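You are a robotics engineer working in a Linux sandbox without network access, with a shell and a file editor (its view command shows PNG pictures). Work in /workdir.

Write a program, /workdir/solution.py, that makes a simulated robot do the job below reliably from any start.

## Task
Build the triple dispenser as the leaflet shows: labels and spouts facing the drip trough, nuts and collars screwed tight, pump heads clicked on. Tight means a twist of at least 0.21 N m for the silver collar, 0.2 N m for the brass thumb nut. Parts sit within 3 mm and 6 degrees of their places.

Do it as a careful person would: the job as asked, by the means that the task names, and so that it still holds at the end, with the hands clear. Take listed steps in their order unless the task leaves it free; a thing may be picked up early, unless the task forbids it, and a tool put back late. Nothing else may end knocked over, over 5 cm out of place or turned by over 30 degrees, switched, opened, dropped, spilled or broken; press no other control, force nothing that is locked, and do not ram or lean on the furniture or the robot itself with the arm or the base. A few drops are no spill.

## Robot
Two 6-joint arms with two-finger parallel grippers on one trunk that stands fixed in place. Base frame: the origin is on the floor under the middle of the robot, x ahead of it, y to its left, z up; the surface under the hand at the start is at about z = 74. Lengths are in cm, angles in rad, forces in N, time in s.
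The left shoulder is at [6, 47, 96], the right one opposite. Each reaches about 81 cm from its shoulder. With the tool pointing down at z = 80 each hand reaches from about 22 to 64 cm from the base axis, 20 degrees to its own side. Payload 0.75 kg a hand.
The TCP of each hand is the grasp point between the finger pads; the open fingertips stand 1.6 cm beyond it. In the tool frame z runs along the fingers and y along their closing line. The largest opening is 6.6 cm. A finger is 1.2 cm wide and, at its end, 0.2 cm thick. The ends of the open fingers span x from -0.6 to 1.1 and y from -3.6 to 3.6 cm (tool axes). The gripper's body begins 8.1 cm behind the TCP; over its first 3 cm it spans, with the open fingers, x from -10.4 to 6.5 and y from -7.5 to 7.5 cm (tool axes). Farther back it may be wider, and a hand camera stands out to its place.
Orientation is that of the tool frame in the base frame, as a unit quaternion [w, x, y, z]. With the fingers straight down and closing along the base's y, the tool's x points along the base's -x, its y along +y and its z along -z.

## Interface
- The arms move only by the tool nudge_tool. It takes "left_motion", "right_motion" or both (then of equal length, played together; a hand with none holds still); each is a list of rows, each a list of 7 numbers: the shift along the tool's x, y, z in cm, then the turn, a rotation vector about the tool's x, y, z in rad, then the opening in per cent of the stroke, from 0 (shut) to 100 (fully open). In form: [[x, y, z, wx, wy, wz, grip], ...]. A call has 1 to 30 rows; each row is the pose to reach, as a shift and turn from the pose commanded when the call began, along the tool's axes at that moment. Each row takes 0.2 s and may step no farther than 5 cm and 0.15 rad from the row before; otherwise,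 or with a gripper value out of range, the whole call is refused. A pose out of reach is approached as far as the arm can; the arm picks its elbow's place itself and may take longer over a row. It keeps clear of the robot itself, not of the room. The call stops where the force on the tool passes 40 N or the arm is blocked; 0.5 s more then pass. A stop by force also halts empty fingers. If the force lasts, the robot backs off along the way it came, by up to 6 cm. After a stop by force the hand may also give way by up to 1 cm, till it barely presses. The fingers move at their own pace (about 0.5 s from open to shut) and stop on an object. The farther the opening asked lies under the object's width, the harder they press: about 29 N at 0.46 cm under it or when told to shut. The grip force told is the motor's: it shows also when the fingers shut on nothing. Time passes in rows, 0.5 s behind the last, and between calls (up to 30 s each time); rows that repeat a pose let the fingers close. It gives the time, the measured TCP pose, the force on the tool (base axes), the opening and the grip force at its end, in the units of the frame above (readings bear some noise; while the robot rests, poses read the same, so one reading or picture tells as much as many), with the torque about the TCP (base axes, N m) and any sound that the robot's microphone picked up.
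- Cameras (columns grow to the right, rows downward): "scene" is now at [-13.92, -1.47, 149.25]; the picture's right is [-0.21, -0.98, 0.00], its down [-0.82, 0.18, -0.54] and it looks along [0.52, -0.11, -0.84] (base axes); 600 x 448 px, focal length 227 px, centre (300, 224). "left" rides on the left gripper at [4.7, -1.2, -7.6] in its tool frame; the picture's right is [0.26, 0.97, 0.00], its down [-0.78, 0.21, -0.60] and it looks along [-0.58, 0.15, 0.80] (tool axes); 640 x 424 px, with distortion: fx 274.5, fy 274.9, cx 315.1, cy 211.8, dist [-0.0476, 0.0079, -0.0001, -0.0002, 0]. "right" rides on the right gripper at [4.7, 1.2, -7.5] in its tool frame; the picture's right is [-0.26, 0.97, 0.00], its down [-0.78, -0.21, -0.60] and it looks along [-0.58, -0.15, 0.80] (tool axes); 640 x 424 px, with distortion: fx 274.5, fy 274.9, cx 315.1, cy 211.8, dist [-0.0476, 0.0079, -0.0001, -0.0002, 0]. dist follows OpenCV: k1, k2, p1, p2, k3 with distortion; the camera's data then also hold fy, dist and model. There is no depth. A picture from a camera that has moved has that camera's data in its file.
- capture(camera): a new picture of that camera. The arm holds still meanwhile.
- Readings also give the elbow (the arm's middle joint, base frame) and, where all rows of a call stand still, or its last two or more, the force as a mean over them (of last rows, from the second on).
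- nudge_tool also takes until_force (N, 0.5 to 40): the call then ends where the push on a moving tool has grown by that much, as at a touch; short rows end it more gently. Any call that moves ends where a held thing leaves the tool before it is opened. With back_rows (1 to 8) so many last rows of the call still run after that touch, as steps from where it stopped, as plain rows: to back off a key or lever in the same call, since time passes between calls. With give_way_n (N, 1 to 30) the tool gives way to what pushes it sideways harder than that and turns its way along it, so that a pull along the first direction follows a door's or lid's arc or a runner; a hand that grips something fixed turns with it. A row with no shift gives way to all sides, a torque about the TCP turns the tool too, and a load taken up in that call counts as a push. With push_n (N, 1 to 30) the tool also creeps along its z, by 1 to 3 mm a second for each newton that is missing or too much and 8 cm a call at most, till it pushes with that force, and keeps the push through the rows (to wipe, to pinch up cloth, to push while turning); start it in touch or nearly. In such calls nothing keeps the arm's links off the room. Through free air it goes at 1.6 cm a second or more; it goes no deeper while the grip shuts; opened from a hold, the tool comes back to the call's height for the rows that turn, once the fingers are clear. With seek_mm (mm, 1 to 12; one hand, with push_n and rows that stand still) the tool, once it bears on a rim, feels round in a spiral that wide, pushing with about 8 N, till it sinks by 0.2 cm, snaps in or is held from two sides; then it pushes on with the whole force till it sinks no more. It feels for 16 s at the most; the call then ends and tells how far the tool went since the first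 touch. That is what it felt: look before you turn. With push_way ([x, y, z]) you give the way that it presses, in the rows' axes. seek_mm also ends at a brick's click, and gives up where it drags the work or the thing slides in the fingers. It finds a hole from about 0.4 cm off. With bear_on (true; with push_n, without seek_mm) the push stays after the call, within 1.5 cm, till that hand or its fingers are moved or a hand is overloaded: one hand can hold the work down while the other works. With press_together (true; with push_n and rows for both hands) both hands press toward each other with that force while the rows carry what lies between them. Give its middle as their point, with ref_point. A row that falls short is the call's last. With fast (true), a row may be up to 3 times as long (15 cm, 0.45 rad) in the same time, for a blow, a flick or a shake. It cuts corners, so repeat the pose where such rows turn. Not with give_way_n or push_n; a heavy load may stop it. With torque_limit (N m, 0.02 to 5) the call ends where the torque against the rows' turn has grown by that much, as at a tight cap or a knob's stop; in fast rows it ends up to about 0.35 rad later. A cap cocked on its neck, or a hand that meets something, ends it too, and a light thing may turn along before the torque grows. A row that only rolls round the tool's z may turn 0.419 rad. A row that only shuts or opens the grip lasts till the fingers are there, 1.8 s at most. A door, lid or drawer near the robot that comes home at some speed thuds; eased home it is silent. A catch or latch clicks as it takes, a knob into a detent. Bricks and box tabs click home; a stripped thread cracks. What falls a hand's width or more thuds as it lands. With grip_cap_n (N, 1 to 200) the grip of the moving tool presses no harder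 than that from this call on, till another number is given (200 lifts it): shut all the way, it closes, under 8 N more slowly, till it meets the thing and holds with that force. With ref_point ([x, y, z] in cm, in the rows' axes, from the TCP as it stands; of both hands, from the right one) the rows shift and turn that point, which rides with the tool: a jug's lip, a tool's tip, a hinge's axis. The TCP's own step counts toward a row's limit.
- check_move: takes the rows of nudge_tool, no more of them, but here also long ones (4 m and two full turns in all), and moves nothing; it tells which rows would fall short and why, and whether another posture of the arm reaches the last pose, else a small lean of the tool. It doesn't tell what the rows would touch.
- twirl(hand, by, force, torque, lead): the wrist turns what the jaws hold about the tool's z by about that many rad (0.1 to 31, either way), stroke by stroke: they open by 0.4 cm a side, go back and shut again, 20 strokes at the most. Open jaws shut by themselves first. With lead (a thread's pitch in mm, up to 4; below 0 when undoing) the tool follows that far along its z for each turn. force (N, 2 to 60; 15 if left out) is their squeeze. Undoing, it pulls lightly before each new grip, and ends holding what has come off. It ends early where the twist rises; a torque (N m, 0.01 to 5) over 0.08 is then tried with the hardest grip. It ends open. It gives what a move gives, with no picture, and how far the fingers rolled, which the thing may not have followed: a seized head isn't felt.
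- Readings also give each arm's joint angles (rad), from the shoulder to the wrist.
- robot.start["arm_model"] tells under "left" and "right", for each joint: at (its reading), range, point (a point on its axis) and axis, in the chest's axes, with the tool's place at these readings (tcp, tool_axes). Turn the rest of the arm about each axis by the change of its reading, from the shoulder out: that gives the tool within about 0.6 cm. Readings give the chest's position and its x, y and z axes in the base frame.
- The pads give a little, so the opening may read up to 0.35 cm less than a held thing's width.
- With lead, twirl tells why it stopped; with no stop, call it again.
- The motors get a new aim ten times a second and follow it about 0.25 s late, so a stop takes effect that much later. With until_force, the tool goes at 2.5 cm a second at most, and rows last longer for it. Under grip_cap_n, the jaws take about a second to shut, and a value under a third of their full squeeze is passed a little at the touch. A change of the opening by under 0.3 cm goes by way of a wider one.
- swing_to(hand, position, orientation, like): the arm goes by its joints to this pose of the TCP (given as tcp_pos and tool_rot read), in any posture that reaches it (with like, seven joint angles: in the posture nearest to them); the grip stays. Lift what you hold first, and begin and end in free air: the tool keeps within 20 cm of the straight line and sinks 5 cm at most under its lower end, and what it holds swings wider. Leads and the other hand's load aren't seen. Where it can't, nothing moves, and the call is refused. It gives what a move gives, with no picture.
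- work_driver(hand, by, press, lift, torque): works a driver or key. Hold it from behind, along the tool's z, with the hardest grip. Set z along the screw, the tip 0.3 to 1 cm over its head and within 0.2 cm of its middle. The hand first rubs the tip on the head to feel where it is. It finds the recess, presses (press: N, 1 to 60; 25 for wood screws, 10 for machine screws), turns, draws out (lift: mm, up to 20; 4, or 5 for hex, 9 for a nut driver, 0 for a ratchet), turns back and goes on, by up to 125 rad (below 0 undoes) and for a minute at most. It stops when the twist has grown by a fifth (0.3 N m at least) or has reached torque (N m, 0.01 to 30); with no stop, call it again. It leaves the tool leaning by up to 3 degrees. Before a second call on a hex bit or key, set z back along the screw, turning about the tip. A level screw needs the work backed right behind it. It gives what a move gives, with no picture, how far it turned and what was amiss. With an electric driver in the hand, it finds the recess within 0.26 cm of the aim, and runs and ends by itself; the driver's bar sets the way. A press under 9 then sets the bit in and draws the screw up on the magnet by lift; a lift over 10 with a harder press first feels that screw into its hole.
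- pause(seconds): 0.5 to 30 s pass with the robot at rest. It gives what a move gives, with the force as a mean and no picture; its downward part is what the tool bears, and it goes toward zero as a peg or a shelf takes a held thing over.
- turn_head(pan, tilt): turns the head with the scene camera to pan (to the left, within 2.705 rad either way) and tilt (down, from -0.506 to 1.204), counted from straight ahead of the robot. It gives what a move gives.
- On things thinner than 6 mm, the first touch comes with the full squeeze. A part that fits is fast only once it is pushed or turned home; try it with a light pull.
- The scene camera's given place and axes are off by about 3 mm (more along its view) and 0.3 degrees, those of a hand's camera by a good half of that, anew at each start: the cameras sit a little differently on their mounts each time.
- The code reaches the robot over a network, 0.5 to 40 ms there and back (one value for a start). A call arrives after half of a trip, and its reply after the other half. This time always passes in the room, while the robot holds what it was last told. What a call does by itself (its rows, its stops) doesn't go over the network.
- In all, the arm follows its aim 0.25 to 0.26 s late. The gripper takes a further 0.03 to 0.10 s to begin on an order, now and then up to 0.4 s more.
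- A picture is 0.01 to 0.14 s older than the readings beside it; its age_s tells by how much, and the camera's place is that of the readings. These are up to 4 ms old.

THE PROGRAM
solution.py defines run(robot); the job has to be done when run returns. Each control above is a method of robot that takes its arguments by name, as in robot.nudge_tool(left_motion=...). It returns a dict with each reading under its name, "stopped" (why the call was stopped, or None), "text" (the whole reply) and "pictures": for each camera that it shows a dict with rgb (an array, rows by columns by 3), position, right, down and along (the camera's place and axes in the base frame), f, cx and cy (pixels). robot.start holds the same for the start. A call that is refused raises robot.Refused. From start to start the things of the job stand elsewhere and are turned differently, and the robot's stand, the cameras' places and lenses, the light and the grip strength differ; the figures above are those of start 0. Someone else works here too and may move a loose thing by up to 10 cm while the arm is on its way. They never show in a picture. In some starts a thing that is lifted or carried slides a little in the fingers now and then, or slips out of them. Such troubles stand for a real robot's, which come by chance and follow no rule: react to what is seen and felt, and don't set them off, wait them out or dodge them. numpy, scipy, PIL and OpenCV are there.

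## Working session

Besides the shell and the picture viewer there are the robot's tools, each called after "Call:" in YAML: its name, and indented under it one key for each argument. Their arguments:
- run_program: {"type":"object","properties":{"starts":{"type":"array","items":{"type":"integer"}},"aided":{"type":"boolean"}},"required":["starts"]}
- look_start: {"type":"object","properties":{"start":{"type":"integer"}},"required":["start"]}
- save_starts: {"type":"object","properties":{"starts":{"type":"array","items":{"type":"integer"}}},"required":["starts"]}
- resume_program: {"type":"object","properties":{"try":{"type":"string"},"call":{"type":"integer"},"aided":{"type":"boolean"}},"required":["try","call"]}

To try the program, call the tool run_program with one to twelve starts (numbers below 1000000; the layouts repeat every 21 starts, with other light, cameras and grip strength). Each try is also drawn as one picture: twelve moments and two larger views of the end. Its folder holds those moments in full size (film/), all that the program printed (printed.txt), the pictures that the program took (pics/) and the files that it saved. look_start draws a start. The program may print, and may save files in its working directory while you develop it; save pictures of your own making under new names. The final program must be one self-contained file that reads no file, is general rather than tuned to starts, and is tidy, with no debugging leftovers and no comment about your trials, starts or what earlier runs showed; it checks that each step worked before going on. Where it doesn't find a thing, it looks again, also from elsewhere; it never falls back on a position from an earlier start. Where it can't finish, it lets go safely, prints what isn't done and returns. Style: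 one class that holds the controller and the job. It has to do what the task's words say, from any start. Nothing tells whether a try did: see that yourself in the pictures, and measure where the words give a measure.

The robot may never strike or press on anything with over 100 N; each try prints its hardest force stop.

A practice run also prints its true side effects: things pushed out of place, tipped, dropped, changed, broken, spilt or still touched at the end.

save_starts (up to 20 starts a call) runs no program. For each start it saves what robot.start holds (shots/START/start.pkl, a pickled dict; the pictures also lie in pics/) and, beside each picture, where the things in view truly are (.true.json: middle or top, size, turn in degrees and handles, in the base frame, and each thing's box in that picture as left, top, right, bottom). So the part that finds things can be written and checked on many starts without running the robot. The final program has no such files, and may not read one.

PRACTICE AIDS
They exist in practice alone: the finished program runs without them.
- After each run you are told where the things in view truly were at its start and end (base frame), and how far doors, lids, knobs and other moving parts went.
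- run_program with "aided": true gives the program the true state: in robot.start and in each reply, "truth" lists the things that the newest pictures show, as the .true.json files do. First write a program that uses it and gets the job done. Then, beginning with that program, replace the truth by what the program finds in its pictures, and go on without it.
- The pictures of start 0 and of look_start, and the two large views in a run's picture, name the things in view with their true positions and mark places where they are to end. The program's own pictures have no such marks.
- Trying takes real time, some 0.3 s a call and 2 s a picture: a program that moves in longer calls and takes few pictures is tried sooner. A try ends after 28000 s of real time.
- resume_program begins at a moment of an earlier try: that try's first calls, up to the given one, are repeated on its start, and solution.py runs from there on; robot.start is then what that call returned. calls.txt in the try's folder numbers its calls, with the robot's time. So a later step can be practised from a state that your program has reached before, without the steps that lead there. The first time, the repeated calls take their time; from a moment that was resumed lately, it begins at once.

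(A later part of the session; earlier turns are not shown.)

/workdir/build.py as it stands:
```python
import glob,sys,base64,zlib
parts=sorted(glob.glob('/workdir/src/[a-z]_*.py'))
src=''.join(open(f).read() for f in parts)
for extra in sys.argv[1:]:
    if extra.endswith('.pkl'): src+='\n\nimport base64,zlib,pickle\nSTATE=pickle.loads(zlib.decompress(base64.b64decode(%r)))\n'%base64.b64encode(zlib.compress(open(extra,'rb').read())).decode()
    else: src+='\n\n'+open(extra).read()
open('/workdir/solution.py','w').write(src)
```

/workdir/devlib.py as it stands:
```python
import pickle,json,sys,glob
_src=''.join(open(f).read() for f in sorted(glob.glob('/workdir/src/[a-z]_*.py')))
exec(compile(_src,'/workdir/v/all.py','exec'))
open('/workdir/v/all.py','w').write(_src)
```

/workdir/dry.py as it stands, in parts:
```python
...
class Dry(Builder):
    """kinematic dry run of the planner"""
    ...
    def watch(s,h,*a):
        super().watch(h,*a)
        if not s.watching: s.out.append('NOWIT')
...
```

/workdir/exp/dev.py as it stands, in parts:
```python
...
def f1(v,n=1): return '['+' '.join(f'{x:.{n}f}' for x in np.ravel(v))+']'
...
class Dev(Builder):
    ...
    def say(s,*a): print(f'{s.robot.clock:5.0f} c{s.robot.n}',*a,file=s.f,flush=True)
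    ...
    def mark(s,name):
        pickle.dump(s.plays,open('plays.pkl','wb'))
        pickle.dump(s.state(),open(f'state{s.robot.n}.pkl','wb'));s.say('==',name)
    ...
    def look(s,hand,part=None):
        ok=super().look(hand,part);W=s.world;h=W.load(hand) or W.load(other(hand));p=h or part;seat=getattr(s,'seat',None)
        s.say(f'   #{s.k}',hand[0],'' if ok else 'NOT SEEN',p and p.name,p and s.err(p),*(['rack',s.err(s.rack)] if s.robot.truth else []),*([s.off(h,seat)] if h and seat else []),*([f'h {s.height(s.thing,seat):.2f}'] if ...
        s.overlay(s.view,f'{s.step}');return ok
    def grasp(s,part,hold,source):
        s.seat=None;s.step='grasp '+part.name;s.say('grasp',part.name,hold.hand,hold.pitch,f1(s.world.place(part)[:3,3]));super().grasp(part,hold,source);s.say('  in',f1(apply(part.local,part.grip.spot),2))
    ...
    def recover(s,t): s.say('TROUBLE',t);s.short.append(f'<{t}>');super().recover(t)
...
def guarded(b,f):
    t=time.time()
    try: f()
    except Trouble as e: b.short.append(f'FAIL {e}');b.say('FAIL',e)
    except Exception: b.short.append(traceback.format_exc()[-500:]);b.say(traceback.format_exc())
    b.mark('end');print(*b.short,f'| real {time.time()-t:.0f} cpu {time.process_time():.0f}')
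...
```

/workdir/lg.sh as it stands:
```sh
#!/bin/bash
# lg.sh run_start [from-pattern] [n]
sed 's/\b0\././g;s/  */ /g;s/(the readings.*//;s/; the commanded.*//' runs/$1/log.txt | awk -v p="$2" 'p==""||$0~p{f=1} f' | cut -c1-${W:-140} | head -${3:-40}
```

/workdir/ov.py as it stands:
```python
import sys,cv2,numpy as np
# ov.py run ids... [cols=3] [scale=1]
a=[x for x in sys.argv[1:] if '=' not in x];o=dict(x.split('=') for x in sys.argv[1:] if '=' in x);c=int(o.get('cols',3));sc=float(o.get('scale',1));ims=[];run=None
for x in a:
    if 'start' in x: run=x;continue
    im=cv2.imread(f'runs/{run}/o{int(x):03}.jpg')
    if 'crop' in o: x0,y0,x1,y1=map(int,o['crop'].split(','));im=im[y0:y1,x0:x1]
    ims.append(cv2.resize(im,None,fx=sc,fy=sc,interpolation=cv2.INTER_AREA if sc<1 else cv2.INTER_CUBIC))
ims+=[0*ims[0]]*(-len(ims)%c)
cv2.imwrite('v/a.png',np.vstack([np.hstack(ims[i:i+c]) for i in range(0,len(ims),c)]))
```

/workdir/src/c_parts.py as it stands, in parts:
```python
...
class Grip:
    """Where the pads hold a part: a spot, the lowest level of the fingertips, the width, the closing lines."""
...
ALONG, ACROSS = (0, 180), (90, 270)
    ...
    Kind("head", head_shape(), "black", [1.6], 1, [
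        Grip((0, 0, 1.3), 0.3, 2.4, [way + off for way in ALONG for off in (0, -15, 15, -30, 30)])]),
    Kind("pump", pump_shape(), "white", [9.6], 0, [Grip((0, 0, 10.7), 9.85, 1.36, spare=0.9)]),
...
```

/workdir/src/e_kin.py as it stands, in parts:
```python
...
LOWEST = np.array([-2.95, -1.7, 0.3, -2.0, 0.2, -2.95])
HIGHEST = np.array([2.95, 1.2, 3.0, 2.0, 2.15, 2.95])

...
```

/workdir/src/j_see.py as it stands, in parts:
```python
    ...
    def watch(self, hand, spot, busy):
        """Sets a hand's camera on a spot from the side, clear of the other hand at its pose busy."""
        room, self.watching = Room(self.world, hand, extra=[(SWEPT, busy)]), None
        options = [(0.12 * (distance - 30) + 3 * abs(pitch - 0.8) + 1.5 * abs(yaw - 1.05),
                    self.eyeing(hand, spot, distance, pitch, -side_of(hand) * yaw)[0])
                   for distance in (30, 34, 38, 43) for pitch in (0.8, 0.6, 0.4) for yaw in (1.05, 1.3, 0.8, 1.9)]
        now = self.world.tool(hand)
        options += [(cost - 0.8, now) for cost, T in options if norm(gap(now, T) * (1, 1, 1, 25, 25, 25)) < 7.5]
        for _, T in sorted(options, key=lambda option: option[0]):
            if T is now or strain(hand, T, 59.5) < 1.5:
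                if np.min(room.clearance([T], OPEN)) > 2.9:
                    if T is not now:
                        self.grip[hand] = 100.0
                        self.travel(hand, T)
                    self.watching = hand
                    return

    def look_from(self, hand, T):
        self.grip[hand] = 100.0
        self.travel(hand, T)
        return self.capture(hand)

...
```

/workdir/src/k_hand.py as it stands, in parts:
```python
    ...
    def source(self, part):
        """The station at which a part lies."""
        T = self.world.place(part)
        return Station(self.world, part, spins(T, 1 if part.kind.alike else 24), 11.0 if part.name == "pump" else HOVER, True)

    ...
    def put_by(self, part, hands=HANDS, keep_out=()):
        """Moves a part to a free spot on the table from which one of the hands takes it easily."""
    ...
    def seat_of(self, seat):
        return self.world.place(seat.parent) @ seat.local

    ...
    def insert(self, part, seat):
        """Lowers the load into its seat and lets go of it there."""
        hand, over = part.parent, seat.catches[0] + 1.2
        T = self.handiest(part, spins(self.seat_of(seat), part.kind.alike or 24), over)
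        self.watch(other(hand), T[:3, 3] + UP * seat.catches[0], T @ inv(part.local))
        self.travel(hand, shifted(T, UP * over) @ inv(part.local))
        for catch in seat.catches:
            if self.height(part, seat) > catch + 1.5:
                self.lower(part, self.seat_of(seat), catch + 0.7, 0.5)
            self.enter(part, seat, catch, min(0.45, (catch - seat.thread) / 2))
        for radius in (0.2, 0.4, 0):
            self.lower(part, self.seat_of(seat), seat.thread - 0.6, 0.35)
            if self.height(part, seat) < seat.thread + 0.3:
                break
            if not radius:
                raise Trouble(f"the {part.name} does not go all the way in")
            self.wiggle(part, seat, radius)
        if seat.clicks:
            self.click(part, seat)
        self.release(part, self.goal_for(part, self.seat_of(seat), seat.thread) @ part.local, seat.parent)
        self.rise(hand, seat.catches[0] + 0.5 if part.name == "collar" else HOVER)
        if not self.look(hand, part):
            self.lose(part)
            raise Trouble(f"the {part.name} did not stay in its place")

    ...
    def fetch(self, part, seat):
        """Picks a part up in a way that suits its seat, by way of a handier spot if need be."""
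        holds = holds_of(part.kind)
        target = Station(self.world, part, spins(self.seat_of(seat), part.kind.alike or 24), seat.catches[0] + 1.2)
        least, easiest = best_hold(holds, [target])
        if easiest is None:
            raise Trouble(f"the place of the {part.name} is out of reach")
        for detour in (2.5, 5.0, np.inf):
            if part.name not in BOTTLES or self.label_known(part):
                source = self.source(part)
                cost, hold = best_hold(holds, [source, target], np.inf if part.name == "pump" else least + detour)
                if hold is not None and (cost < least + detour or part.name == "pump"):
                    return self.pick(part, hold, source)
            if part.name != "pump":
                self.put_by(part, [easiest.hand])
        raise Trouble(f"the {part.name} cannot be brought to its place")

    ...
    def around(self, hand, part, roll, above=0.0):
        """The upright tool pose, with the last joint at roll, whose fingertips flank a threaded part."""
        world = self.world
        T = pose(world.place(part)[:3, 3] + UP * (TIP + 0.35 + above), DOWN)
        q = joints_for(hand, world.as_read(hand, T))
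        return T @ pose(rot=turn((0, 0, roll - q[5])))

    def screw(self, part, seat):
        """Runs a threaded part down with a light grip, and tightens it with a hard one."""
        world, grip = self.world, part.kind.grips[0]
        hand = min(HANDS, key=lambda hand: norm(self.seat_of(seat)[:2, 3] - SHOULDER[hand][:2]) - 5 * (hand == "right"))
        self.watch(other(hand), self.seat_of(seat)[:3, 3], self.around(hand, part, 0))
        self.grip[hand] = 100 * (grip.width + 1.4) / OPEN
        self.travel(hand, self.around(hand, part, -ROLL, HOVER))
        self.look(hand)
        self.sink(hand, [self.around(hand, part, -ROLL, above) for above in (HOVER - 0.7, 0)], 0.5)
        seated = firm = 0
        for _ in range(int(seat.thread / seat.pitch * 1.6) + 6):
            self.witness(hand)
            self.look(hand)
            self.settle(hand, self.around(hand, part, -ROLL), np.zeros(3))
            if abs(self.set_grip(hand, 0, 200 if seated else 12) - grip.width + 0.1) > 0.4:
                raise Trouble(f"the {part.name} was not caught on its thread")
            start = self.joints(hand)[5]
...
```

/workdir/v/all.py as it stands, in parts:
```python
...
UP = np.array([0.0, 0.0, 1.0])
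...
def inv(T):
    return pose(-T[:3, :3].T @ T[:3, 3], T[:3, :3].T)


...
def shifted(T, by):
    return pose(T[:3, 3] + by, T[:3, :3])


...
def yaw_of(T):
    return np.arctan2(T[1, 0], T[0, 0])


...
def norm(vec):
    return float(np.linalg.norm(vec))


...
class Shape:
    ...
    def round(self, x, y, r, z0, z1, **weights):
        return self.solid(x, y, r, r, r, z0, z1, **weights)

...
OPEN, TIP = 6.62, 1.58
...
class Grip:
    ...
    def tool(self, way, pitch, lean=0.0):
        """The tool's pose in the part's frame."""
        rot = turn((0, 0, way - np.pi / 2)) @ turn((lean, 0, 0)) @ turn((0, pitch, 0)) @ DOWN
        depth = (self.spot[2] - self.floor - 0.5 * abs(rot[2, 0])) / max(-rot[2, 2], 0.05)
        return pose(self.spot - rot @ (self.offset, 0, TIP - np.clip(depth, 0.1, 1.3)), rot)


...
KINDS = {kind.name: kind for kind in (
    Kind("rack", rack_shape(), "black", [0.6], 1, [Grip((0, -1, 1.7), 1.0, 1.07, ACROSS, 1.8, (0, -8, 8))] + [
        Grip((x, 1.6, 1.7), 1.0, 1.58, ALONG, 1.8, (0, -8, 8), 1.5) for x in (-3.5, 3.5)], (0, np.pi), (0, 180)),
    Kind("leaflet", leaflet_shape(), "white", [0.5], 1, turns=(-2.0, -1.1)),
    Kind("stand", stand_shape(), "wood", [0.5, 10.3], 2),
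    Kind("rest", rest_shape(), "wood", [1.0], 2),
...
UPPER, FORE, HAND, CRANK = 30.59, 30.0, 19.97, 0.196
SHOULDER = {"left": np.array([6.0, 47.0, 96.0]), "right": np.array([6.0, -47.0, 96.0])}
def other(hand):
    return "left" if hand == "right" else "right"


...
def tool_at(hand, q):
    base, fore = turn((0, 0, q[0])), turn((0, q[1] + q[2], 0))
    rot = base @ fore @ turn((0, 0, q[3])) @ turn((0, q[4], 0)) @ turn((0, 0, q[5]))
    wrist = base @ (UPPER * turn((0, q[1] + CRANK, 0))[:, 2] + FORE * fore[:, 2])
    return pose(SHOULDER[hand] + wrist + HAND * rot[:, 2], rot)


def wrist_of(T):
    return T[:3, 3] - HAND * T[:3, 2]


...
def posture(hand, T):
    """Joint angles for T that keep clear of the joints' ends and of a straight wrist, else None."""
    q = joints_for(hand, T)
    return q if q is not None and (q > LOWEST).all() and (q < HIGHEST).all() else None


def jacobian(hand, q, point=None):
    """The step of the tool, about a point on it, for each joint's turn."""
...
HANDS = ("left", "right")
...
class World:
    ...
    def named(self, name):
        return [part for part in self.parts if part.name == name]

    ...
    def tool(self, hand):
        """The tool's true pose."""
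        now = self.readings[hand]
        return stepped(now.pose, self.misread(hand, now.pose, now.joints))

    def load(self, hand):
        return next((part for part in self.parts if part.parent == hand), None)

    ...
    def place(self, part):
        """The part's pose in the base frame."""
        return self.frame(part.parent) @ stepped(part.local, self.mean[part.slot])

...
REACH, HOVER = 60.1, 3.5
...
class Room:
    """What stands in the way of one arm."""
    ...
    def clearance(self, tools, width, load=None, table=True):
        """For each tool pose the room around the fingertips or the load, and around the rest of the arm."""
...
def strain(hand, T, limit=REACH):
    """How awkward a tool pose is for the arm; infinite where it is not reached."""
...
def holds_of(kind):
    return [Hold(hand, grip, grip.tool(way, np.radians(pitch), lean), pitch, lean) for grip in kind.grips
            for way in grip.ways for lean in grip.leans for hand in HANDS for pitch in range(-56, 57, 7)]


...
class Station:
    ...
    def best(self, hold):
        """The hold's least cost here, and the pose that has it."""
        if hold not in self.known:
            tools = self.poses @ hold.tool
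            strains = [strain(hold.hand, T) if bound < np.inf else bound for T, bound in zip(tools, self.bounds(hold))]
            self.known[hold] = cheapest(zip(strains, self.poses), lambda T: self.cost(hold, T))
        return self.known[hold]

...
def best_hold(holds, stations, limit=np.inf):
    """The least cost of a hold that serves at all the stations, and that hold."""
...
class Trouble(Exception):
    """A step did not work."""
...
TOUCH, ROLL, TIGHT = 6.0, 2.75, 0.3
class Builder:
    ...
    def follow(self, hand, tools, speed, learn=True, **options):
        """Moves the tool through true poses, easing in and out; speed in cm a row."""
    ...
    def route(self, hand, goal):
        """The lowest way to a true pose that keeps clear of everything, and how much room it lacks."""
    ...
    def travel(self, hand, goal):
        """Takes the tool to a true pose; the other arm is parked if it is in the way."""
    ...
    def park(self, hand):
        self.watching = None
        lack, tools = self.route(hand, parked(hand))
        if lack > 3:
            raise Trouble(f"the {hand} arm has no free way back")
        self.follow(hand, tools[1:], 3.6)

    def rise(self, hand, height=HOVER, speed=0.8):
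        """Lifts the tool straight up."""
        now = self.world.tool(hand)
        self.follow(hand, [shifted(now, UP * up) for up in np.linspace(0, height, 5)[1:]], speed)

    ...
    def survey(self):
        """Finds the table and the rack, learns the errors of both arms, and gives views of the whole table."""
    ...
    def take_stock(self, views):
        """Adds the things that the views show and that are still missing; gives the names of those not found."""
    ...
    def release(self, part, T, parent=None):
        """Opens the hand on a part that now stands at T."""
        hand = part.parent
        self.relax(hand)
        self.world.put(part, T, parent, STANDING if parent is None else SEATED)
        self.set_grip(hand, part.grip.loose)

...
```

```bash
cd /workdir && python3 - <<'E'
p='/workdir/src/k_hand.py';s=open(p).read()
s=s.replace("""        self.watch(other(hand), T[:3, 3] + UP * seat.catches[0], T @ inv(part.local))
        self.travel(hand, shifted(T, UP * over) @ inv(part.local))
""","""        self.travel(hand, shifted(T, UP * over) @ inv(part.local))
        self.watch(other(hand), T[:3, 3] + UP * seat.catches[0], T @ inv(part.local))
""")
s=s.replace("""        self.watch(other(hand), self.seat_of(seat)[:3, 3], self.around(hand, part, 0))
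        self.grip[hand] = 100 * (grip.width + 1.4) / OPEN
        self.travel(hand, self.around(hand, part, -ROLL, HOVER))
""","""        self.grip[hand] = 100 * (grip.width + 1.4) / OPEN
        self.travel(hand, self.around(hand, part, -ROLL, HOVER))
        self.watch(other(hand), self.seat_of(seat)[:3, 3], self.around(hand, part, 0))
""")
s=s.replace("""        least, easiest = best_hold(holds, [target])
        if easiest is None:
            raise Trouble(f"the place of the {part.name} is out of reach")
        for detour in (2.5, 5.0, np.inf):""","""        costs = {hand: best_hold([hold for hold in holds if hold.hand == hand], [target])[0] for hand in HANDS}
        least = min(costs.values())
        if least == np.inf:
            raise Trouble(f"the place of the {part.name} is out of reach")
        for detour in (4.0, 6.0, np.inf):""")
s=s.replace("self.put_by(part, [easiest.hand])","self.put_by(part, [hand for hand in HANDS if costs[hand] < least + 1.2])")
open(p,'w').write(s)
p='/workdir/src/j_see.py';s=open(p).read()
a=s.index("        for _, T in sorted(options, key=lambda option: option[0]):\n            if T is now");b=s.index("    def look_from")
s=s[:a]+'''        for _, T in sorted(options, key=lambda option: option[0]):
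            if (T is now or strain(hand, T, 59.5) < 1.5) and np.min(room.clearance([T], OPEN)) > 2.9:
                if T is not now:
                    if self.route(hand, T)[0] > 0:
                        continue
                    self.grip[hand] = 100.0
                    self.travel(hand, T)
                self.watching = hand
                return

'''+s[b:]
open(p,'w').write(s)
E
cat > t25.py <<'E'
from dry import *
np.set_printoptions(precision=2,suppress=True,linewidth=200)
b=Dry(0);W=b.world
for p in W.parts: print(p.name,W.place(p)[:2,3],round(np.degrees(yaw_of(W.place(p)))))
p=max(W.named('head'),key=lambda p:W.place(p)[0,3]);src=b.source(p)
for h in holds_of(p.kind):
    c=src.best(h)[0]
    if c<np.inf: print(h.hand,h.pitch,np.degrees(yaw_of(h.tool)).round(),round(c,2),end=' | ')
E
python3 t25.py
```

```text
stand [ 54.97 -41.17] 86
rack [ 43.5 -12.2] -90
shampoo [41.1  8. ] -99
pump [ 55.4 -35.7] 86
conditioner [67.8 19.1] -175
pump [ 55.  -41.2] 86
body wash [43.3 37.8] -125
pump [ 54.5 -46.6] 86
sleeve [34.4 33.1] 102
sleeve [47.5 24.7] 85
bar [63. -7.] -89
rest [63. -7.] -89
trough [ 30.8 -12.3] -87
grid [ 31.3 -33.9] -106
collar [ 57.1 -27. ] -100
head [ 64.47 -34.2 ] 179
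collar [ 42.  -52.9] -157
head [ 33.11 -50.91] -21
leaflet [69.3  -8.29] -91
nut [28.08  6.63] -1
nut [53.53  8.7 ] 0
head [ 42.91 -46.63] -116
collar [ 44.74 -39.31] 0
```

```bash
cd /workdir && python3 - <<'E'
p='/workdir/src/c_parts.py';s=open(p).read()
s=s.replace("""        Grip((0, 0, 1.3), 0.3, 2.4, [way + off for way in ALONG for off in (0, -15, 15, -30, 30)])]),""","""        Grip((0, 0, 1.3), 0.3, 2.4, [way + off for way in ALONG for off in (0, -15, 15, -30, 30)]),
        Grip((0, 0, 1.3), 0.3, 2.4, [way + off for way in ALONG for off in (-45, 45)], cost=1.5),
        Grip((0, -1.6, 1.55), 0.5, 5.6, ACROSS, cost=5.0)]),""")
open(p,'w').write(s)
E
python3 t25.py | tail -1; (timeout 570 python3 dry.py 0 1 2 3 4 5 6 > v/d1.txt & timeout 570 python3 dry.py 10 18 9 12 11 13 14 > v/d2.txt; wait); cat v/d1.txt v/d2.txt
```

```text
collar [ 44.74 -39.31] 0
0 sham:l0>[45,14] grid:r7>[27,-38] trou:r0>[57,-58] nut:l0>[30,15] rack:r0 trou:r0 park grid:r0 body:l28 park cond:l28>[57,25] cond:l14 sham:l0 park slee:l21>[45,-5] slee:r0 park slee:l0 bar:r35>[40,-31] bar:r0 park nut:l21 park>[47,-3] nut:r7 park nut:l0 park pump:r0 pump:r0 pump:r7 coll:r0 coll:r0 park coll:r7 park head:r0 head:r0 !!! there is no way to move the head | 1169s looks 266 cpu 59
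1 grid:r0>[37,-36] trou:l0>[40,42] head:r7>[35,-48] coll:r0>[62,-36] coll:r7>[32,-40] nut:l0>[55,25] nut:l7>[30,14] rack:l14 trou:l0 grid:r0 park body:l35 park cond:l14 sham:l0 park !!! the left arm has no free way | 275s looks 54 cpu 20
2 grid:r0>[37,-31] trou:l0>[45,44] coll:r7>[45,-23] rack:l7 trou:l7 grid:r0 park body:l28 park cond:l14 sham:l0 park slee:l21>[45,-6] slee:r0 park slee:l0 bar:l28 park pump:r0 NOWIT pump:r7 park pump:r14 coll:r0 park coll:l14 park park head:r0 head:r0 park | 724s looks 167 cpu 93
3 sham:l0>[48,17] trou:r0>[42,-53] rack:r0 trou:r0 grid:r7 sham:l28 park cond:l14 body:l14 park slee:r21 park slee:l0 bar:r14>[50,-13] bar:r0 park nut:r0 park nut:l0 pump:r0 pump:r0 park pump:r7 park coll:r0 park coll:r0 park coll:r0 park head:r0 head:r0 park head:r0 park | 1129s looks 256 cpu 53
4 trou:l0>[58,37] head:r0>[60,-46] rack:l7 trou:l7 grid:r0 park body:l28 park cond:l14 sham:l0 park slee:l21>[45,-5] slee:r0 park slee:l0 bar:l14>[48,9] bar:l14 park nut:r28 park nut:l0 pump:r0 pump:r0 pump:r7 coll:r0 coll:r14 park coll:r7 park head:r0 head:r7 park head:r14 park | 1147s looks 259 cpu 57
5 sham:l0>[30,20] trou:r0>[50,-33] head:r0>[42,-53] rack:l21 trou:r0 park grid:r0 body:l28 park>[48,-5] body:r7 park cond:l14 park sham:l0 park slee:l21>[45,-6] slee:r0 park slee:l0 bar:r35 park>[52,-13] bar:r0 pump:r0 pump:r0 pump:r7 coll:r0 coll:r0 park head:r0 head:r0 | 742s looks 176 cpu 41
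6 grid:r0>[37,-38] trou:l0>[40,25] rack:r7 trou:l0 park grid:r0 park body:l28 park cond:l14 sham:l21 park slee:l21>[45,-5] slee:r0 park slee:l0 bar:r35 park>[35,-48] bar:r7 pump:r0 pump:r0 pump:r7 coll:r21 coll:r7 park head:r7 head:r0 | 697s looks 170 cpu 42
10 sham:l0>[38,17] trou:r0>[37,-58] head:r0>[60,-58] rack:r7 trou:r0 grid:r0 sham:l28 park cond:l14 body:l0 park slee:l0>[28,12] slee:r14 park slee:l0 !!! there is no way to move the bar | 289s looks 64 cpu 26
18 grid:r0>[35,-31] trou:l0>[32,25] head:r0>[40,-40] coll:r7>[30,-43] rack:l21 trou:l0 grid:r0 park body:l28 park cond:l14 sham:l0 park slee:l21>[45,-6] slee:r0 park slee:l0 !!! there is no way to move the bar | 322s looks 67 cpu 27
9 trou:l0>[37,50] head:r0>[62,-43] rack:l21 trou:l7 grid:r0 park body:l0>[32,12] body:r21 park cond:l21 park sham:l14 park slee:l0>[32,10] slee:r14 park slee:l0 bar:l35 park>[50,5] bar:l28 nut:l0>[32,12] nut:r21 park nut:l0 pump:r0 pump:r0 park pump:r7 coll:r0 coll:r28 park coll:r21 head:r0 head:r7 head:r7 park | 1177s looks 265 cpu 57
12 grid:r0>[27,-36] trou:r0>[37,-53] rack:l14 trou:r0 park grid:r0 sham:l35 park cond:l14 body:l0 park slee:l0>[25,7] slee:r0 park slee:l0 bar:l28>[57,22] bar:l14 park pump:r0 park pump:r0 pump:r7 coll:r0 coll:r0 park head:r0 head:r0 | 699s looks 170 cpu 38
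11 trou:l0>[27,25] head:r0>[45,-31] head:r7>[32,-48] head:r0>[55,-48] coll:r0>[35,-28] rack:l14 trou:l14 park grid:r0 park sham:l28 park cond:l14 body:l0 park slee:l0>[25,7] slee:r0 park slee:l0 bar:l21>[50,12] bar:l14 park nut:l0>[28,12] nut:r14 park nut:l7 pump:r0 pump:r0 pump:r7 coll:r0 park coll:r35 park coll:r35 park head:r7 head:r0 park head:r0 | 1264s looks 274 cpu 67
13 grid:r0>[35,-31] trou:l0>[40,22] head:r7>[30,-46] rack:r14 trou:l7 park grid:r0 park body:l28 park cond:l14 sham:l14 park slee:l21>[45,-6] slee:r0 park slee:l0 bar:r42>[57,-53] bar:r0 park pump:r0 pump:r7 pump:r14 coll:r0 !!! there is no way to move the collar | 556s looks 133 cpu 37
14 grid:r0>[45,-40] trou:l0>[55,37] head:r0>[30,-30] coll:r0>[57,-36] rack:r0 trou:l7 park grid:r0 park body:l28 park cond:l14 sham:l0 park slee:l21>[45,-6] slee:r0 park slee:l0 bar:r35 park>[60,-46] bar:r0 nut:r35 park nut:l0 pump:r21 pump:r28 pump:r35 park coll:r0 coll:r0 park coll:r0 park head:r0 head:r0 park head:r0 park | 1185s looks 267 cpu 64
```

```bash
cd /workdir && cat > t25.py <<'E'
from dry import *
np.set_printoptions(precision=2,suppress=True,linewidth=200)
def why(st,hold):
    out=[]
    for T in st.poses:
        tools=[shifted(T@hold.tool,UP*u) for u in np.linspace(0,st.rise,3)]
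        span=max(norm(wrist_of(t)-SHOULDER[hold.hand]) for t in tools)
        if span>60.55: continue
        tips,body=(r.min() for r in st.rooms[hold.hand].clearance(tools,hold.grip.opening,table=False))
        out.append((min(body-.3,60.1-span,tips+.02),hold.hand,hold.pitch,st.part.kind.grips.index(hold.grip),round(np.degrees(yaw_of(tools[0]))),round(span,2),round(tips,2),round(body,2),posture(hold.hand,tools[0]) is not None))
    return out
for n in range(20):
    b=Dry(n);W=b.world;st=W.named('stand')[0]
    for p in W.named('pump'): W.parts.remove(p)
    for p in W.named('head')+W.named('collar')+W.named('nut')+W.named('bar'):
        src=b.source(p);c,h=best_hold(holds_of(p.kind),[src])
        if c>3.5:
            print(n,p.name,W.place(p)[:2,3],round(np.degrees(yaw_of(W.place(p)))),'stand',W.place(st)[:2,3],round(np.degrees(yaw_of(W.place(st)))),round(c,1),h and (h.hand,h.pitch,p.kind.grips.index(h.grip)))
            if c==np.inf:
                for o in sorted([o for h in holds_of(p.kind) for o in why(src,h)],key=lambda o:-o[0])[:3]: print('    ',*o[1:])
E
python3 t25.py
```

```text
0 head [ 64.47 -34.2 ] 179 stand [ 54.97 -41.17] 86 inf None
     right 0 1 44 59.78 2.87 0.58 False
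     right 0 1 -46 59.84 2.95 0.47 False
     right 0 1 134 60.05 2.97 0.5 False
0 bar [63. -7.] -89 stand [ 54.97 -41.17] 86 4.0 ('right', 28, 2)
1 head [ 70.86 -21.18] 15 stand [ 51.93 -25.17] 83 7.9 ('right', 35, 2)
1 bar [66.3  6.6] -88 stand [ 51.93 -25.17] 83 6.5 ('left', 42, 1)
5 bar [ 68.3 -15.4] -91 stand [ 57.83 -44.6 ] 61 3.8 ('right', 28, 2)
6 bar [61.1 -4.6] -89 stand [ 49.53 -33.8 ] 83 4.0 ('right', 35, 2)
7 collar [ 65.2 -25.5] -92 stand [ 57.03 -25.2 ] 88 inf None
     right 14 0 -2 58.43 3.0 -1.24 True
     right 14 0 13 58.07 2.97 -1.24 False
     right 14 0 -17 59.12 2.97 -1.24 True
8 bar [60.  -3.1] -83 stand [ 49.2 -35. ] 109 3.7 ('right', 28, 2)
9 bar [64.4  7. ] -90 stand [ 54.5 -24.9] 91 6.6 ('left', 42, 1)
10 head [ 73.88 -28.34] -98 stand [ 57.27 -39.1 ] 87 4.1 ('right', 42, 0)
10 bar [63.7 -2.3] -85 stand [ 57.27 -39.1 ] 87 7.5 ('right', 49, 2)
13 collar [ 69.1 -23.2] 11 stand [ 58.43 -29.2 ] 80 inf None
     right 42 0 -109 59.77 1.97 -1.27 False
     right 42 0 71 59.77 2.09 -1.27 False
     right 56 0 146 59.92 2.69 -1.42 False
13 bar [62.5 -3. ] -78 stand [ 58.43 -29.2 ] 80 4.8 ('right', 35, 2)
14 bar [59.4 -2.2] -87 stand [ 69.03 -28.03] 81 4.0 ('right', 28, 2)
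15 bar [61.8  3.5] -94 stand [ 68.   -24.13] 81 4.3 ('left', 35, 1)
18 bar [64.6  3.9] -89 stand [ 64.3  -31.33] 86 inf None
     left 42 1 -179 59.95 0.54 0.57 False
     left 42 1 1 59.66 0.54 0.17 False
     left 35 1 4 60.06 0.27 0.16 False
```

```bash
cd /workdir && python3 - <<'E'
import pickle
s=pickle.load(open('shots/0/start.pkl','rb'))
m=s['arm_model']
print(type(m),m.keys())
r=m['right']
print(r if not isinstance(r,dict) else {k:(v if k!='joints' else None) for k,v in r.items()})
for j in (r['joints'] if isinstance(r,dict) and 'joints' in r else []): print(j)
E
```

```text
<class 'dict'> dict_keys(['left', 'right'])
{'at': [0.54611, -0.19234, 0.0, 1.85005, 0.0, 1.49749, 0.54297], 'range': [[-3.05433, 3.05433], [-1.81514, 1.22173], [0.0, 0.0], [0.03491, 3.10669], [-3.05433, 3.05433], [-1.8326, 2.19911], [-3.05433, 3.05433]], 'point': [[6.0, -47.0, -4.8], [6.0, -47.0, 0.0], [6.0, -47.0, 0.0], [6.1, -46.94, 30.59], [23.12, -36.59, 28.85], [31.64, -31.42, 27.98], [31.51, -31.49, 17.51]], 'axis': [[0.0, 0.0, 1.0], [-0.5194, 0.8546, 0.0], [0.0, 0.0, 0.0], [-0.5194, 0.8546, 0.0], [0.8513, 0.5174, -0.0869], [-0.5194, 0.8546, 0.0001], [-0.0117, -0.007, -0.9999]], 'slides': [False, False, False, False, False, False, False], 'tcp': [31.41, -31.56, 8.01], 'tool_axes': [[-0.9999, -0.0022, 0.0109], [-0.0023, 1.0, -0.007], [-0.0109, -0.007, -0.9999]]}
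```

```bash
cd /workdir && sed -i 's/HIGHEST = np.array(\[2.95, 1.2, /HIGHEST = np.array([2.95, 1.215, /' src/e_kin.py && cat > exp/r3.py <<'E'
KINDS['stand'].grips=[Grip((0,0,10.2),9.4,4.0,ACROSS)]
KINDS['rest'].grips=[Grip((x,y,0.8),0.25,2.2,ALONG,1.6,offset=.3) for x in(-9.1,9.1) for y in(-2.9,2.9)]
def steps(b):
    b.take_stock(b.survey());b.mark('stock');W=b.world
    pickle.dump([(p.name,W.place(p),p.faces) for p in W.parts]+[('table',W.table,0)],open('world.pkl','wb'))
    for name in('stand','rest'):
        p=W.named(name)[0];src=b.source(p)
        if name=='rest':
            for h in HANDS: src.rooms[h]=Room(W,h,[p]+W.named('bar'))
        c,h=best_hold(holds_of(p.kind),[src]);b.say(name,c)
        if h is None: continue
        try:
            b.grasp(p,h,src);T=W.tool(h.hand)
            b.follow(h.hand,[shifted(T,(-2.5,0,0.1))],.3,False,until_force=14);b.say('moved',f1(W.tool(h.hand)[:3,3]-T[:3,3]),f1(W.readings[h.hand].force))
            b.short.append(name+f1(W.tool(h.hand)[:3,3]-T[:3,3])+f1(W.readings[h.hand].force,0))
            b.release(p,W.place(p));b.rise(h.hand);b.look(h.hand);b.park(h.hand)
        except Trouble as e: b.short.append(str(e));b.recover(e)
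def run(robot):
    b=Dev(robot);guarded(b,lambda:steps(b))
E
python3 build.py exp/dev.py exp/r3.py; rm -f KEEP
```

```text
(no output)
```

Call:
run_program:
  starts: [7,18,13,2]
  aided: true

```text
start 7: the program ran to its end; ended at 86 s after 49 calls; force stops 0; side effects: none; picture: runs/014_start7/film.png
truly, at the start (base frame, cm): dispenser rack middle [46.8, 4.0, 80.2], turned -93.0 degrees; shampoo bottle middle [31.1, 44.0, 80.3], turned 14.0 degrees; white pump middle [57.3, -19.7, 81.5], turned 88.0 degrees; conditioner bottle middle [31.3, 16.9, 80.3], turned -133.0 degrees; white pump middle [57.0, -25.2, 81.5], turned 88.0 degrees; body wash bottle middle [50.9, 27.6, 80.3], turned -167.0 degrees; white pump middle [56.8, -30.7, 81.5], turned 88.0 degrees; spacer sleeve middle [31.5, 33.9, 78.3], turned 105.0 degrees; spacer sleeve middle [44.6, 33.0, 78.3], turned 116.0 degrees; lock bar middle [60.8, 9.0, 75.6], turned -85.0 degrees; drip trough middle [31.5, -0.3, 75.3], turned 65.0 degrees; drip grid middle [28.1, -23.2, 75.7], turned -84.0 degrees; silver collar middle [36.8, -33.3, 74.9], turned 66.0 degrees; black pump head middle [42.2, -15.9, 75.0], turned 46.0 degrees; silver collar middle [65.2, -25.5, 74.9], turned -92.0 degrees; black pump head middle [34.6, -41.1, 75.0], turned 8.0 degrees
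truly, at the end (base frame, cm): dispenser rack middle [46.8, 4.0, 80.2], turned -93.0 degrees; shampoo bottle middle [31.1, 44.0, 80.3], turned 14.0 degrees; white pump middle [54.9, -19.9, 81.5], turned 87.0 degrees; conditioner bottle middle [31.3, 16.9, 80.3], turned -133.0 degrees; white pump middle [54.6, -25.4, 81.5], turned 87.0 degrees; body wash bottle middle [50.9, 27.6, 80.3], turned -167.0 degrees; white pump middle [54.3, -30.9, 81.5], turned 87.0 degrees; spacer sleeve middle [31.5, 33.9, 78.3], turned 105.0 degrees; spacer sleeve middle [44.6, 33.0, 78.3], turned 116.0 degrees; lock bar middle [60.8, 9.0, 75.6], turned -85.0 degrees; drip trough middle [31.5, -0.3, 75.3], turned 65.0 degrees; drip grid middle [28.1, -23.2, 75.7], turned -84.0 degrees; silver collar middle [36.8, -33.3, 74.9], turned 66.0 degrees; black pump head middle [42.2, -15.9, 75.0], turned 46.0 degrees; black pump head middle [34.6, -41.1, 75.0], turned 8.0 degrees; silver collar middle [40.2, -26.3, 74.9], turned -155.0 degrees
stand[-2.4 -0.1 -0.0][9 4 1] the rest is not where it was <the rest is not where it was> | real 123 cpu 26

start 18: the program ran to its end; ended at 73 s after 42 calls; force stops 0; side effects: none; picture: runs/014_start18/film.png
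truly, at the start (base frame, cm): dispenser rack middle [53.1, -0.2, 80.2], turned -89.0 degrees; shampoo bottle middle [36.2, 48.1, 80.3], turned 83.0 degrees; white pump middle [64.7, -25.9, 81.5], turned 86.0 degrees; conditioner bottle middle [56.2, 20.7, 80.3], turned 52.0 degrees; white pump middle [64.3, -31.3, 81.5], turned 86.0 degrees; body wash bottle middle [48.5, 39.3, 80.3], turned 166.0 degrees; white pump middle [63.9, -36.8, 81.5], turned 86.0 degrees; spacer sleeve middle [46.3, 28.2, 78.3], turned 61.0 degrees; spacer sleeve middle [41.6, 39.1, 78.3], turned 113.0 degrees; lock bar middle [64.6, 3.9, 75.6], turned -89.0 degrees; drip trough middle [36.2, 1.8, 75.3], turned 62.0 degrees; drip grid middle [34.5, -29.4, 75.7], turned -99.0 degrees; silver collar middle [55.9, -27.6, 74.9], turned 71.0 degrees; black pump head middle [52.9, -20.7, 75.0], turned 38.0 degrees; silver collar middle [31.9, -12.4, 74.9], turned -9.0 degrees; black pump head middle [49.4, -33.2, 75.0], turned 21.0 degrees
truly, at the end (base frame, cm): dispenser rack middle [53.1, -0.2, 80.2], turned -89.0 degrees; shampoo bottle middle [36.2, 48.1, 80.3], turned 83.0 degrees; white pump middle [64.7, -25.9, 81.5], turned 86.0 degrees; conditioner bottle middle [56.2, 20.7, 80.3], turned 52.0 degrees; white pump middle [64.3, -31.3, 81.5], turned 86.0 degrees; body wash bottle middle [48.5, 39.3, 80.3], turned 166.0 degrees; white pump middle [63.9, -36.8, 81.5], turned 86.0 degrees; spacer sleeve middle [46.3, 28.2, 78.3], turned 61.0 degrees; spacer sleeve middle [41.6, 39.1, 78.3], turned 113.0 degrees; lock bar middle [64.6, 3.9, 75.6], turned -89.0 degrees; drip trough middle [36.2, 1.8, 75.3], turned 62.0 degrees; drip grid middle [34.5, -29.4, 75.7], turned -99.0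 degrees; silver collar middle [55.9, -27.6, 74.9], turned 71.0 degrees; black pump head middle [52.9, -20.7, 75.0], turned 38.0 degrees; silver collar middle [31.9, -12.4, 74.9], turned -9.0 degrees; black pump head middle [49.4, -33.2, 75.0], turned 21.0 degrees
the fingers do not get around the stand <the fingers do not get around the stand> | real 109 cpu 26

start 13: the program ran to its end; ended at 85 s after 46 calls; force stops 0; side effects: none; picture: runs/014_start13/film.png
truly, at the start (base frame, cm): dispenser rack middle [48.0, 0.2, 80.2], turned -96.0 degrees; shampoo bottle middle [61.8, 20.2, 80.3], turned -145.0 degrees; white pump middle [59.4, -23.8, 81.5], turned 80.0 degrees; conditioner bottle middle [49.2, 35.4, 80.3], turned 57.0 degrees; white pump middle [58.4, -29.2, 81.5], turned 80.0 degrees; body wash bottle middle [56.8, 48.1, 80.3], turned 58.0 degrees; white pump middle [57.5, -34.6, 81.5], turned 80.0 degrees; spacer sleeve middle [41.6, 31.7, 78.3], turned 126.0 degrees; spacer sleeve middle [57.6, 31.9, 78.3], turned 109.0 degrees; lock bar middle [62.5, -3.0, 75.6], turned -78.0 degrees; drip trough middle [36.5, -0.5, 75.3], turned -93.0 degrees; drip grid middle [33.9, -25.6, 75.7], turned -96.0 degrees; silver collar middle [69.1, -23.2, 74.9], turned 11.0 degrees; black pump head middle [30.8, -9.7, 75.0], turned -5.0 degrees; silver collar middle [44.0, -34.7, 74.9], turned -109.0 degrees; black pump head middle [42.9, -44.1, 75.0], turned 76.0 degrees
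truly, at the end (base frame, cm): dispenser rack middle [48.0, 0.2, 80.2], turned -96.0 degrees; shampoo bottle middle [61.8, 20.2, 80.3], turned -145.0 degrees; white pump middle [56.9, -23.9, 81.5], turned 80.0 degrees; conditioner bottle middle [49.2, 35.4, 80.3], turned 57.0 degrees; white pump middle [56.0, -29.3, 81.5], turned 80.0 degrees; body wash bottle middle [56.8, 48.1, 80.3], turned 58.0 degrees; spacer sleeve middle [41.6, 31.7, 78.3], turned 126.0 degrees; spacer sleeve middle [57.6, 31.9, 78.3], turned 109.0 degrees; lock bar middle [62.5, -3.0, 75.6], turned -78.0 degrees; drip trough middle [36.5, -0.5, 75.3], turned -93.0 degrees; drip grid middle [33.9, -25.6, 75.7], turned -96.0 degrees; silver collar middle [69.1, -23.2, 74.9], turned 11.0 degrees; black pump head middle [30.8, -9.7, 75.0], turned -5.0 degrees; silver collar middle [44.0, -34.7, 74.9], turned -109.0 degrees; black pump head middle [42.9, -44.1, 75.0], turned 76.0 degrees; black pump head middle [42.0, -27.8, 75.0], turned -103.0 degrees
stand[-2.4 -0.1 0.0][8 3 -1] the rest is not where it was <the rest is not where it was> | real 125 cpu 27

start 2: the program ran to its end; ended at 80 s after 47 calls; force stops 0; side effects: none; picture: runs/014_start2/film.png
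truly, at the start (base frame, cm): dispenser rack middle [45.8, 6.7, 80.2], turned -92.0 degrees; shampoo bottle middle [44.2, 28.6, 80.3], turned 175.0 degrees; white pump middle [57.2, -14.6, 81.5], turned 82.0 degrees; conditioner bottle middle [58.2, 43.2, 80.3], turned 165.0 degrees; white pump middle [56.4, -20.1, 81.5], turned 82.0 degrees; body wash bottle middle [34.2, 28.5, 80.3], turned -122.0 degrees; white pump middle [55.7, -25.5, 81.5], turned 82.0 degrees; spacer sleeve middle [29.8, 39.5, 78.3], turned 125.0 degrees; spacer sleeve middle [48.8, 34.8, 78.3], turned 105.0 degrees; lock bar middle [58.4, 7.3, 75.6], turned -83.0 degrees; drip trough middle [33.4, 2.4, 75.3], turned -97.0 degrees; drip grid middle [32.1, -29.1, 75.7], turned -77.0 degrees; silver collar middle [26.7, 17.1, 74.9], turned 23.0 degrees; black pump head middle [51.4, -35.2, 75.0], turned 160.0 degrees; silver collar middle [47.8, -12.3, 74.9], turned -115.0 degrees; black pump head middle [40.2, -41.1, 75.0], turned -60.0 degrees
truly, at the end (base frame, cm): dispenser rack middle [45.8, 6.7, 80.2], turned -92.0 degrees; shampoo bottle middle [44.2, 28.6, 80.3], turned 175.0 degrees; white pump middle [57.2, -14.6, 81.5], turned 82.0 degrees; conditioner bottle middle [58.2, 43.2, 80.3], turned 165.0 degrees; white pump middle [56.4, -20.1, 81.5], turned 82.0 degrees; body wash bottle middle [34.2, 28.5, 80.3], turned -122.0 degrees; white pump middle [55.7, -25.5, 81.5], turned 82.0 degrees; spacer sleeve middle [29.8, 39.5, 78.3], turned 125.0 degrees; spacer sleeve middle [48.8, 34.8, 78.3], turned 105.0 degrees; lock bar middle [58.4, 7.3, 75.6], turned -83.0 degrees; drip trough middle [33.4, 2.4, 75.3], turned -97.0 degrees; drip grid middle [32.1, -29.1, 75.7], turned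 -77.0 degrees; silver collar middle [26.7, 17.1, 74.9], turned 23.0 degrees; black pump head middle [51.4, -35.2, 75.0], turned 160.0 degrees; silver collar middle [47.8, -12.3, 74.9], turned -115.0 degrees; black pump head middle [40.2, -41.1, 75.0], turned -60.0 degrees
the fingers do not get around the stand <the fingers do not get around the stand> the rest is not where it was <the rest is not where it was> | real 115 cpu 27
```

```bash
cd /workdir && for s in 7 18 13 2; do W=260 ./lg.sh 014_start$s "== stock" 16; echo; done; python3 ov.py 014_start2 14 15 16 014_start18 14 15 014_start7 17 scale=0.7
```

```text
 39 c32 == stock
 39 c32 stand .11203277121700557
 39 c32 grasp stand right 0 [56.9 -25.1 74.0]
 60 c34 #14 r stand - rack [-.11 .21 -.00]1
 63 c36 #15 r stand - rack [-.11 .21 .00]1
 69 c40 width 3.92 23.1
 69 c40 in [.17 .00 .91]
 71 c41 moved [-2.4 -.1 -.0] [8.8 3.7 1.2]
 75 c45 #16 r None None rack [-.11 .21 .00]1
 80 c46 rest .704014016839805
 80 c46 grasp rest left 0 [60.4 9.3 74.0]
 84 c48 #17 l NOT SEEN rest - rack [-.13 .22 .00]1
 84 c48 TROUBLE the rest is not where it was
 86 c49 == end

 41 c32 == stock
 41 c32 stand 2.0635558338916664
 41 c32 grasp stand right 21 [64.6 -31.1 74.0]
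 64 c34 #14 r stand - rack [.28 .28 .01]0
 65 c35 ! unt=6.0 /8 stopped in row 1 (right hand): the force on the tool changed by as much as was asked
 66 c37 #15 r stand - rack [.28 .28 .02]0
 68 c38 ! unt=6.0 /11 r1 the force on the t F [12 2 -1] M0.04
 71 c41 TROUBLE the fingers do not get around the stand
 72 c42 rest inf
 72 c42 == end

 40 c32 == stock
 40 c32 stand .10749003642531546
 40 c32 grasp stand right 0 [58.8 -29.1 74.1]
 62 c34 #14 r stand - rack [.30 .10 .00]1
 65 c36 #15 r stand - rack [.30 .10 .01]1
 67 c37 width 3.93 30.6
 67 c37 in [.14 .00 .65]
 69 c38 moved [-2.4 -.1 .0] [8.5 2.8 -1.0]
 73 c42 #16 r None None rack [.30 .10 .01]1
 78 c43 rest 4.135110079855247
 78 c43 grasp rest right 42 [62.7 -2.7 74.0]
 83 c45 #17 r NOT SEEN rest - rack [.31 .10 .01]1
 83 c45 TROUBLE the rest is not where it was
 84 c46 == end

 40 c32 == stock
 40 c32 stand .24736298815528115
 40 c32 grasp stand right 0 [56.2 -19.8 74.1]
 62 c34 #14 r stand - rack [-.36 .26 .00]-0
 65 c35 ! unt=6.0 /7 stopped in row 4 (right hand): the force on the tool changed by as much as was asked
 66 c37 #15 r stand - rack [-.36 .26 .00]-0
 68 c38 ! unt=6.0 /7 r4 the force on the t F [6 3 0] M-.02
 72 c43 TROUBLE the fingers do not get around the stand
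 74 c44 rest .7596195781681996
 74 c44 grasp rest left 14 [58.1 7.9 74.0]
 78 c46 #16 l NOT SEEN rest - rack [-.36 .25 .00]-0
 78 c46 TROUBLE the rest is not where it was
 80 c47 == end
```

View /workdir/v/a.png

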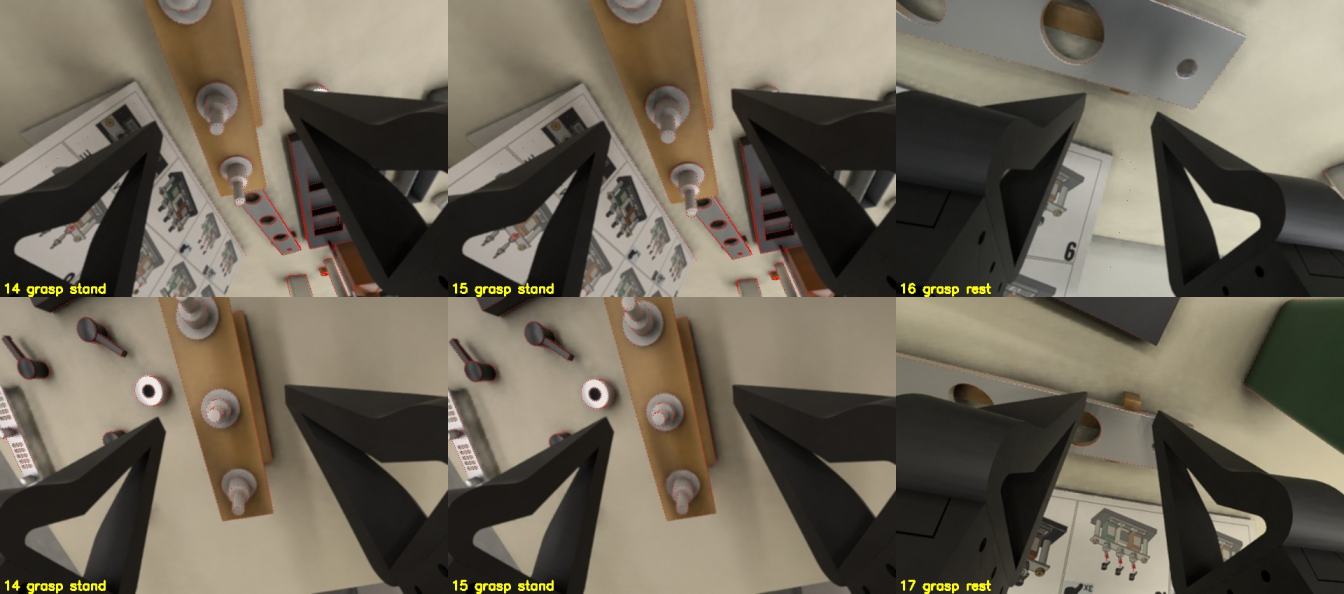

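```bash
cd /workdir && cat > t26.py <<'E'
from devlib import *
np.set_printoptions(precision=2,suppress=True,linewidth=200)
R=[]
for f in glob.glob('runs/01[2-4]*/plays.pkl'):
    P=pickle.load(open(f,'rb'));last={}
    for p in P:
        h=p['h']
        if p.get('o',{}).get('until_force') and h in last:
            d=tool_at(h,p['aims'][-1])[:3,3]-tool_at(h,p['a0'])[:3,3];d0=tool_at(h,p['aims'][0])[:3,3]-tool_at(h,p['a0'])[:3,3]
            print(f[5:16],p['n'],'bend',round(p['q'][2]-CRANK,2),'move',d,'first',d0,'F',last[h],p['f'],bool(p['stop']))
        last[h]=p['f']
        if p['load'] is None and not p['stop'] and 'travel' in p['fn'] or 'rise' in p['fn']:
            J=jacobian(h,p['q']);R.append((p['q'][2]-CRANK,*p['f'],np.hypot(*p['f'][:2])))
R=np.array(R)
for a,b in((0,.45),(.45,.6),(.6,.8),(.8,1),(1,1.3),(1.3,1.7),(1.7,3)):
    m=(R[:,0]>=a)&(R[:,0]<b)
    if m.any(): print(a,b,m.sum(),'horiz',np.percentile(R[m,4],[50,90,100]),'Fz',np.percentile(R[m,3],[0,10,50,90,100]))
E
python3 t26.py
```

```text
014_start18 35 bend 0.31 move [-0.55  0.5  -3.33] first [-0.24  0.36  1.5 ] F [-8.9 -1.7 -0.3] [ 3.6  0.5 -0.2] True
014_start18 38 bend 0.32 move [-0.13  0.5  -2.11] first [0.36 0.11 1.6 ] F [-1.2 -0.7 -2.4] [11.8  2.  -1. ] True
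014_start2/ 35 bend 0.57 move [ 0.04 -0.19 -3.43] first [ 0.11 -0.15  0.39] F [0.9 0.8 2.1] [-4.9 -3.7 -0.7] True
014_start2/ 38 bend 0.54 move [-0.12  0.03 -3.04] first [0.07 0.05 0.25] F [-1.2 -1.5 -1.6] [5.5 3.  0.5] True
014_start13 35 bend 0.68 move [ 0.26 -0.19 -3.3 ] first [ 0.29 -0.12 -0.17] F [1.5 0.9 1.2] [0.3 0.1 1.1] False
014_start13 38 bend 0.88 move [-2.37  0.08  1.36] first [-0.13  0.16  1.51] F [ 1.2 -0.6  5.2] [ 8.5  2.8 -1. ] False
014_start7/ 35 bend 0.74 move [ 0.15 -0.35 -3.57] first [ 0.21 -0.22  0.62] F [2.2 1.1 2. ] [2.  1.  1.2] False
014_start7/ 41 bend 0.93 move [-2.54  0.11  0.44] first [-0.27  0.15  0.58] F [3.7 1.2 0.1] [8.8 3.7 1.2] False
0 0.45 8 horiz [ 6.41  9.37 10.1 ] Fz [-3.5  -3.36 -2.05  0.18  1.3 ]
0.45 0.6 21 horiz [6.81 9.45 9.9 ] Fz [-4.2 -4.  -2.   1.   2.1]
0.6 0.8 44 horiz [6.69 8.34 9.69] Fz [-4.   -3.77 -2.25  1.61  2.3 ]
0.8 1 34 horiz [3.37 7.44 9.84] Fz [-3.5  -2.71 -1.2   1.8   2.8 ]
1 1.3 30 horiz [3.13 5.97 7.07] Fz [-4.   -2.9  -2.2   0.61  1.9 ]
1.3 1.7 60 horiz [3.99 5.04 6.01] Fz [-4.1  -3.3   0.25  1.5   2.2 ]
1.7 3 46 horiz [2.14 3.65 4.3 ] Fz [-4.2  -3.45 -0.65  1.75  2.5 ]
```

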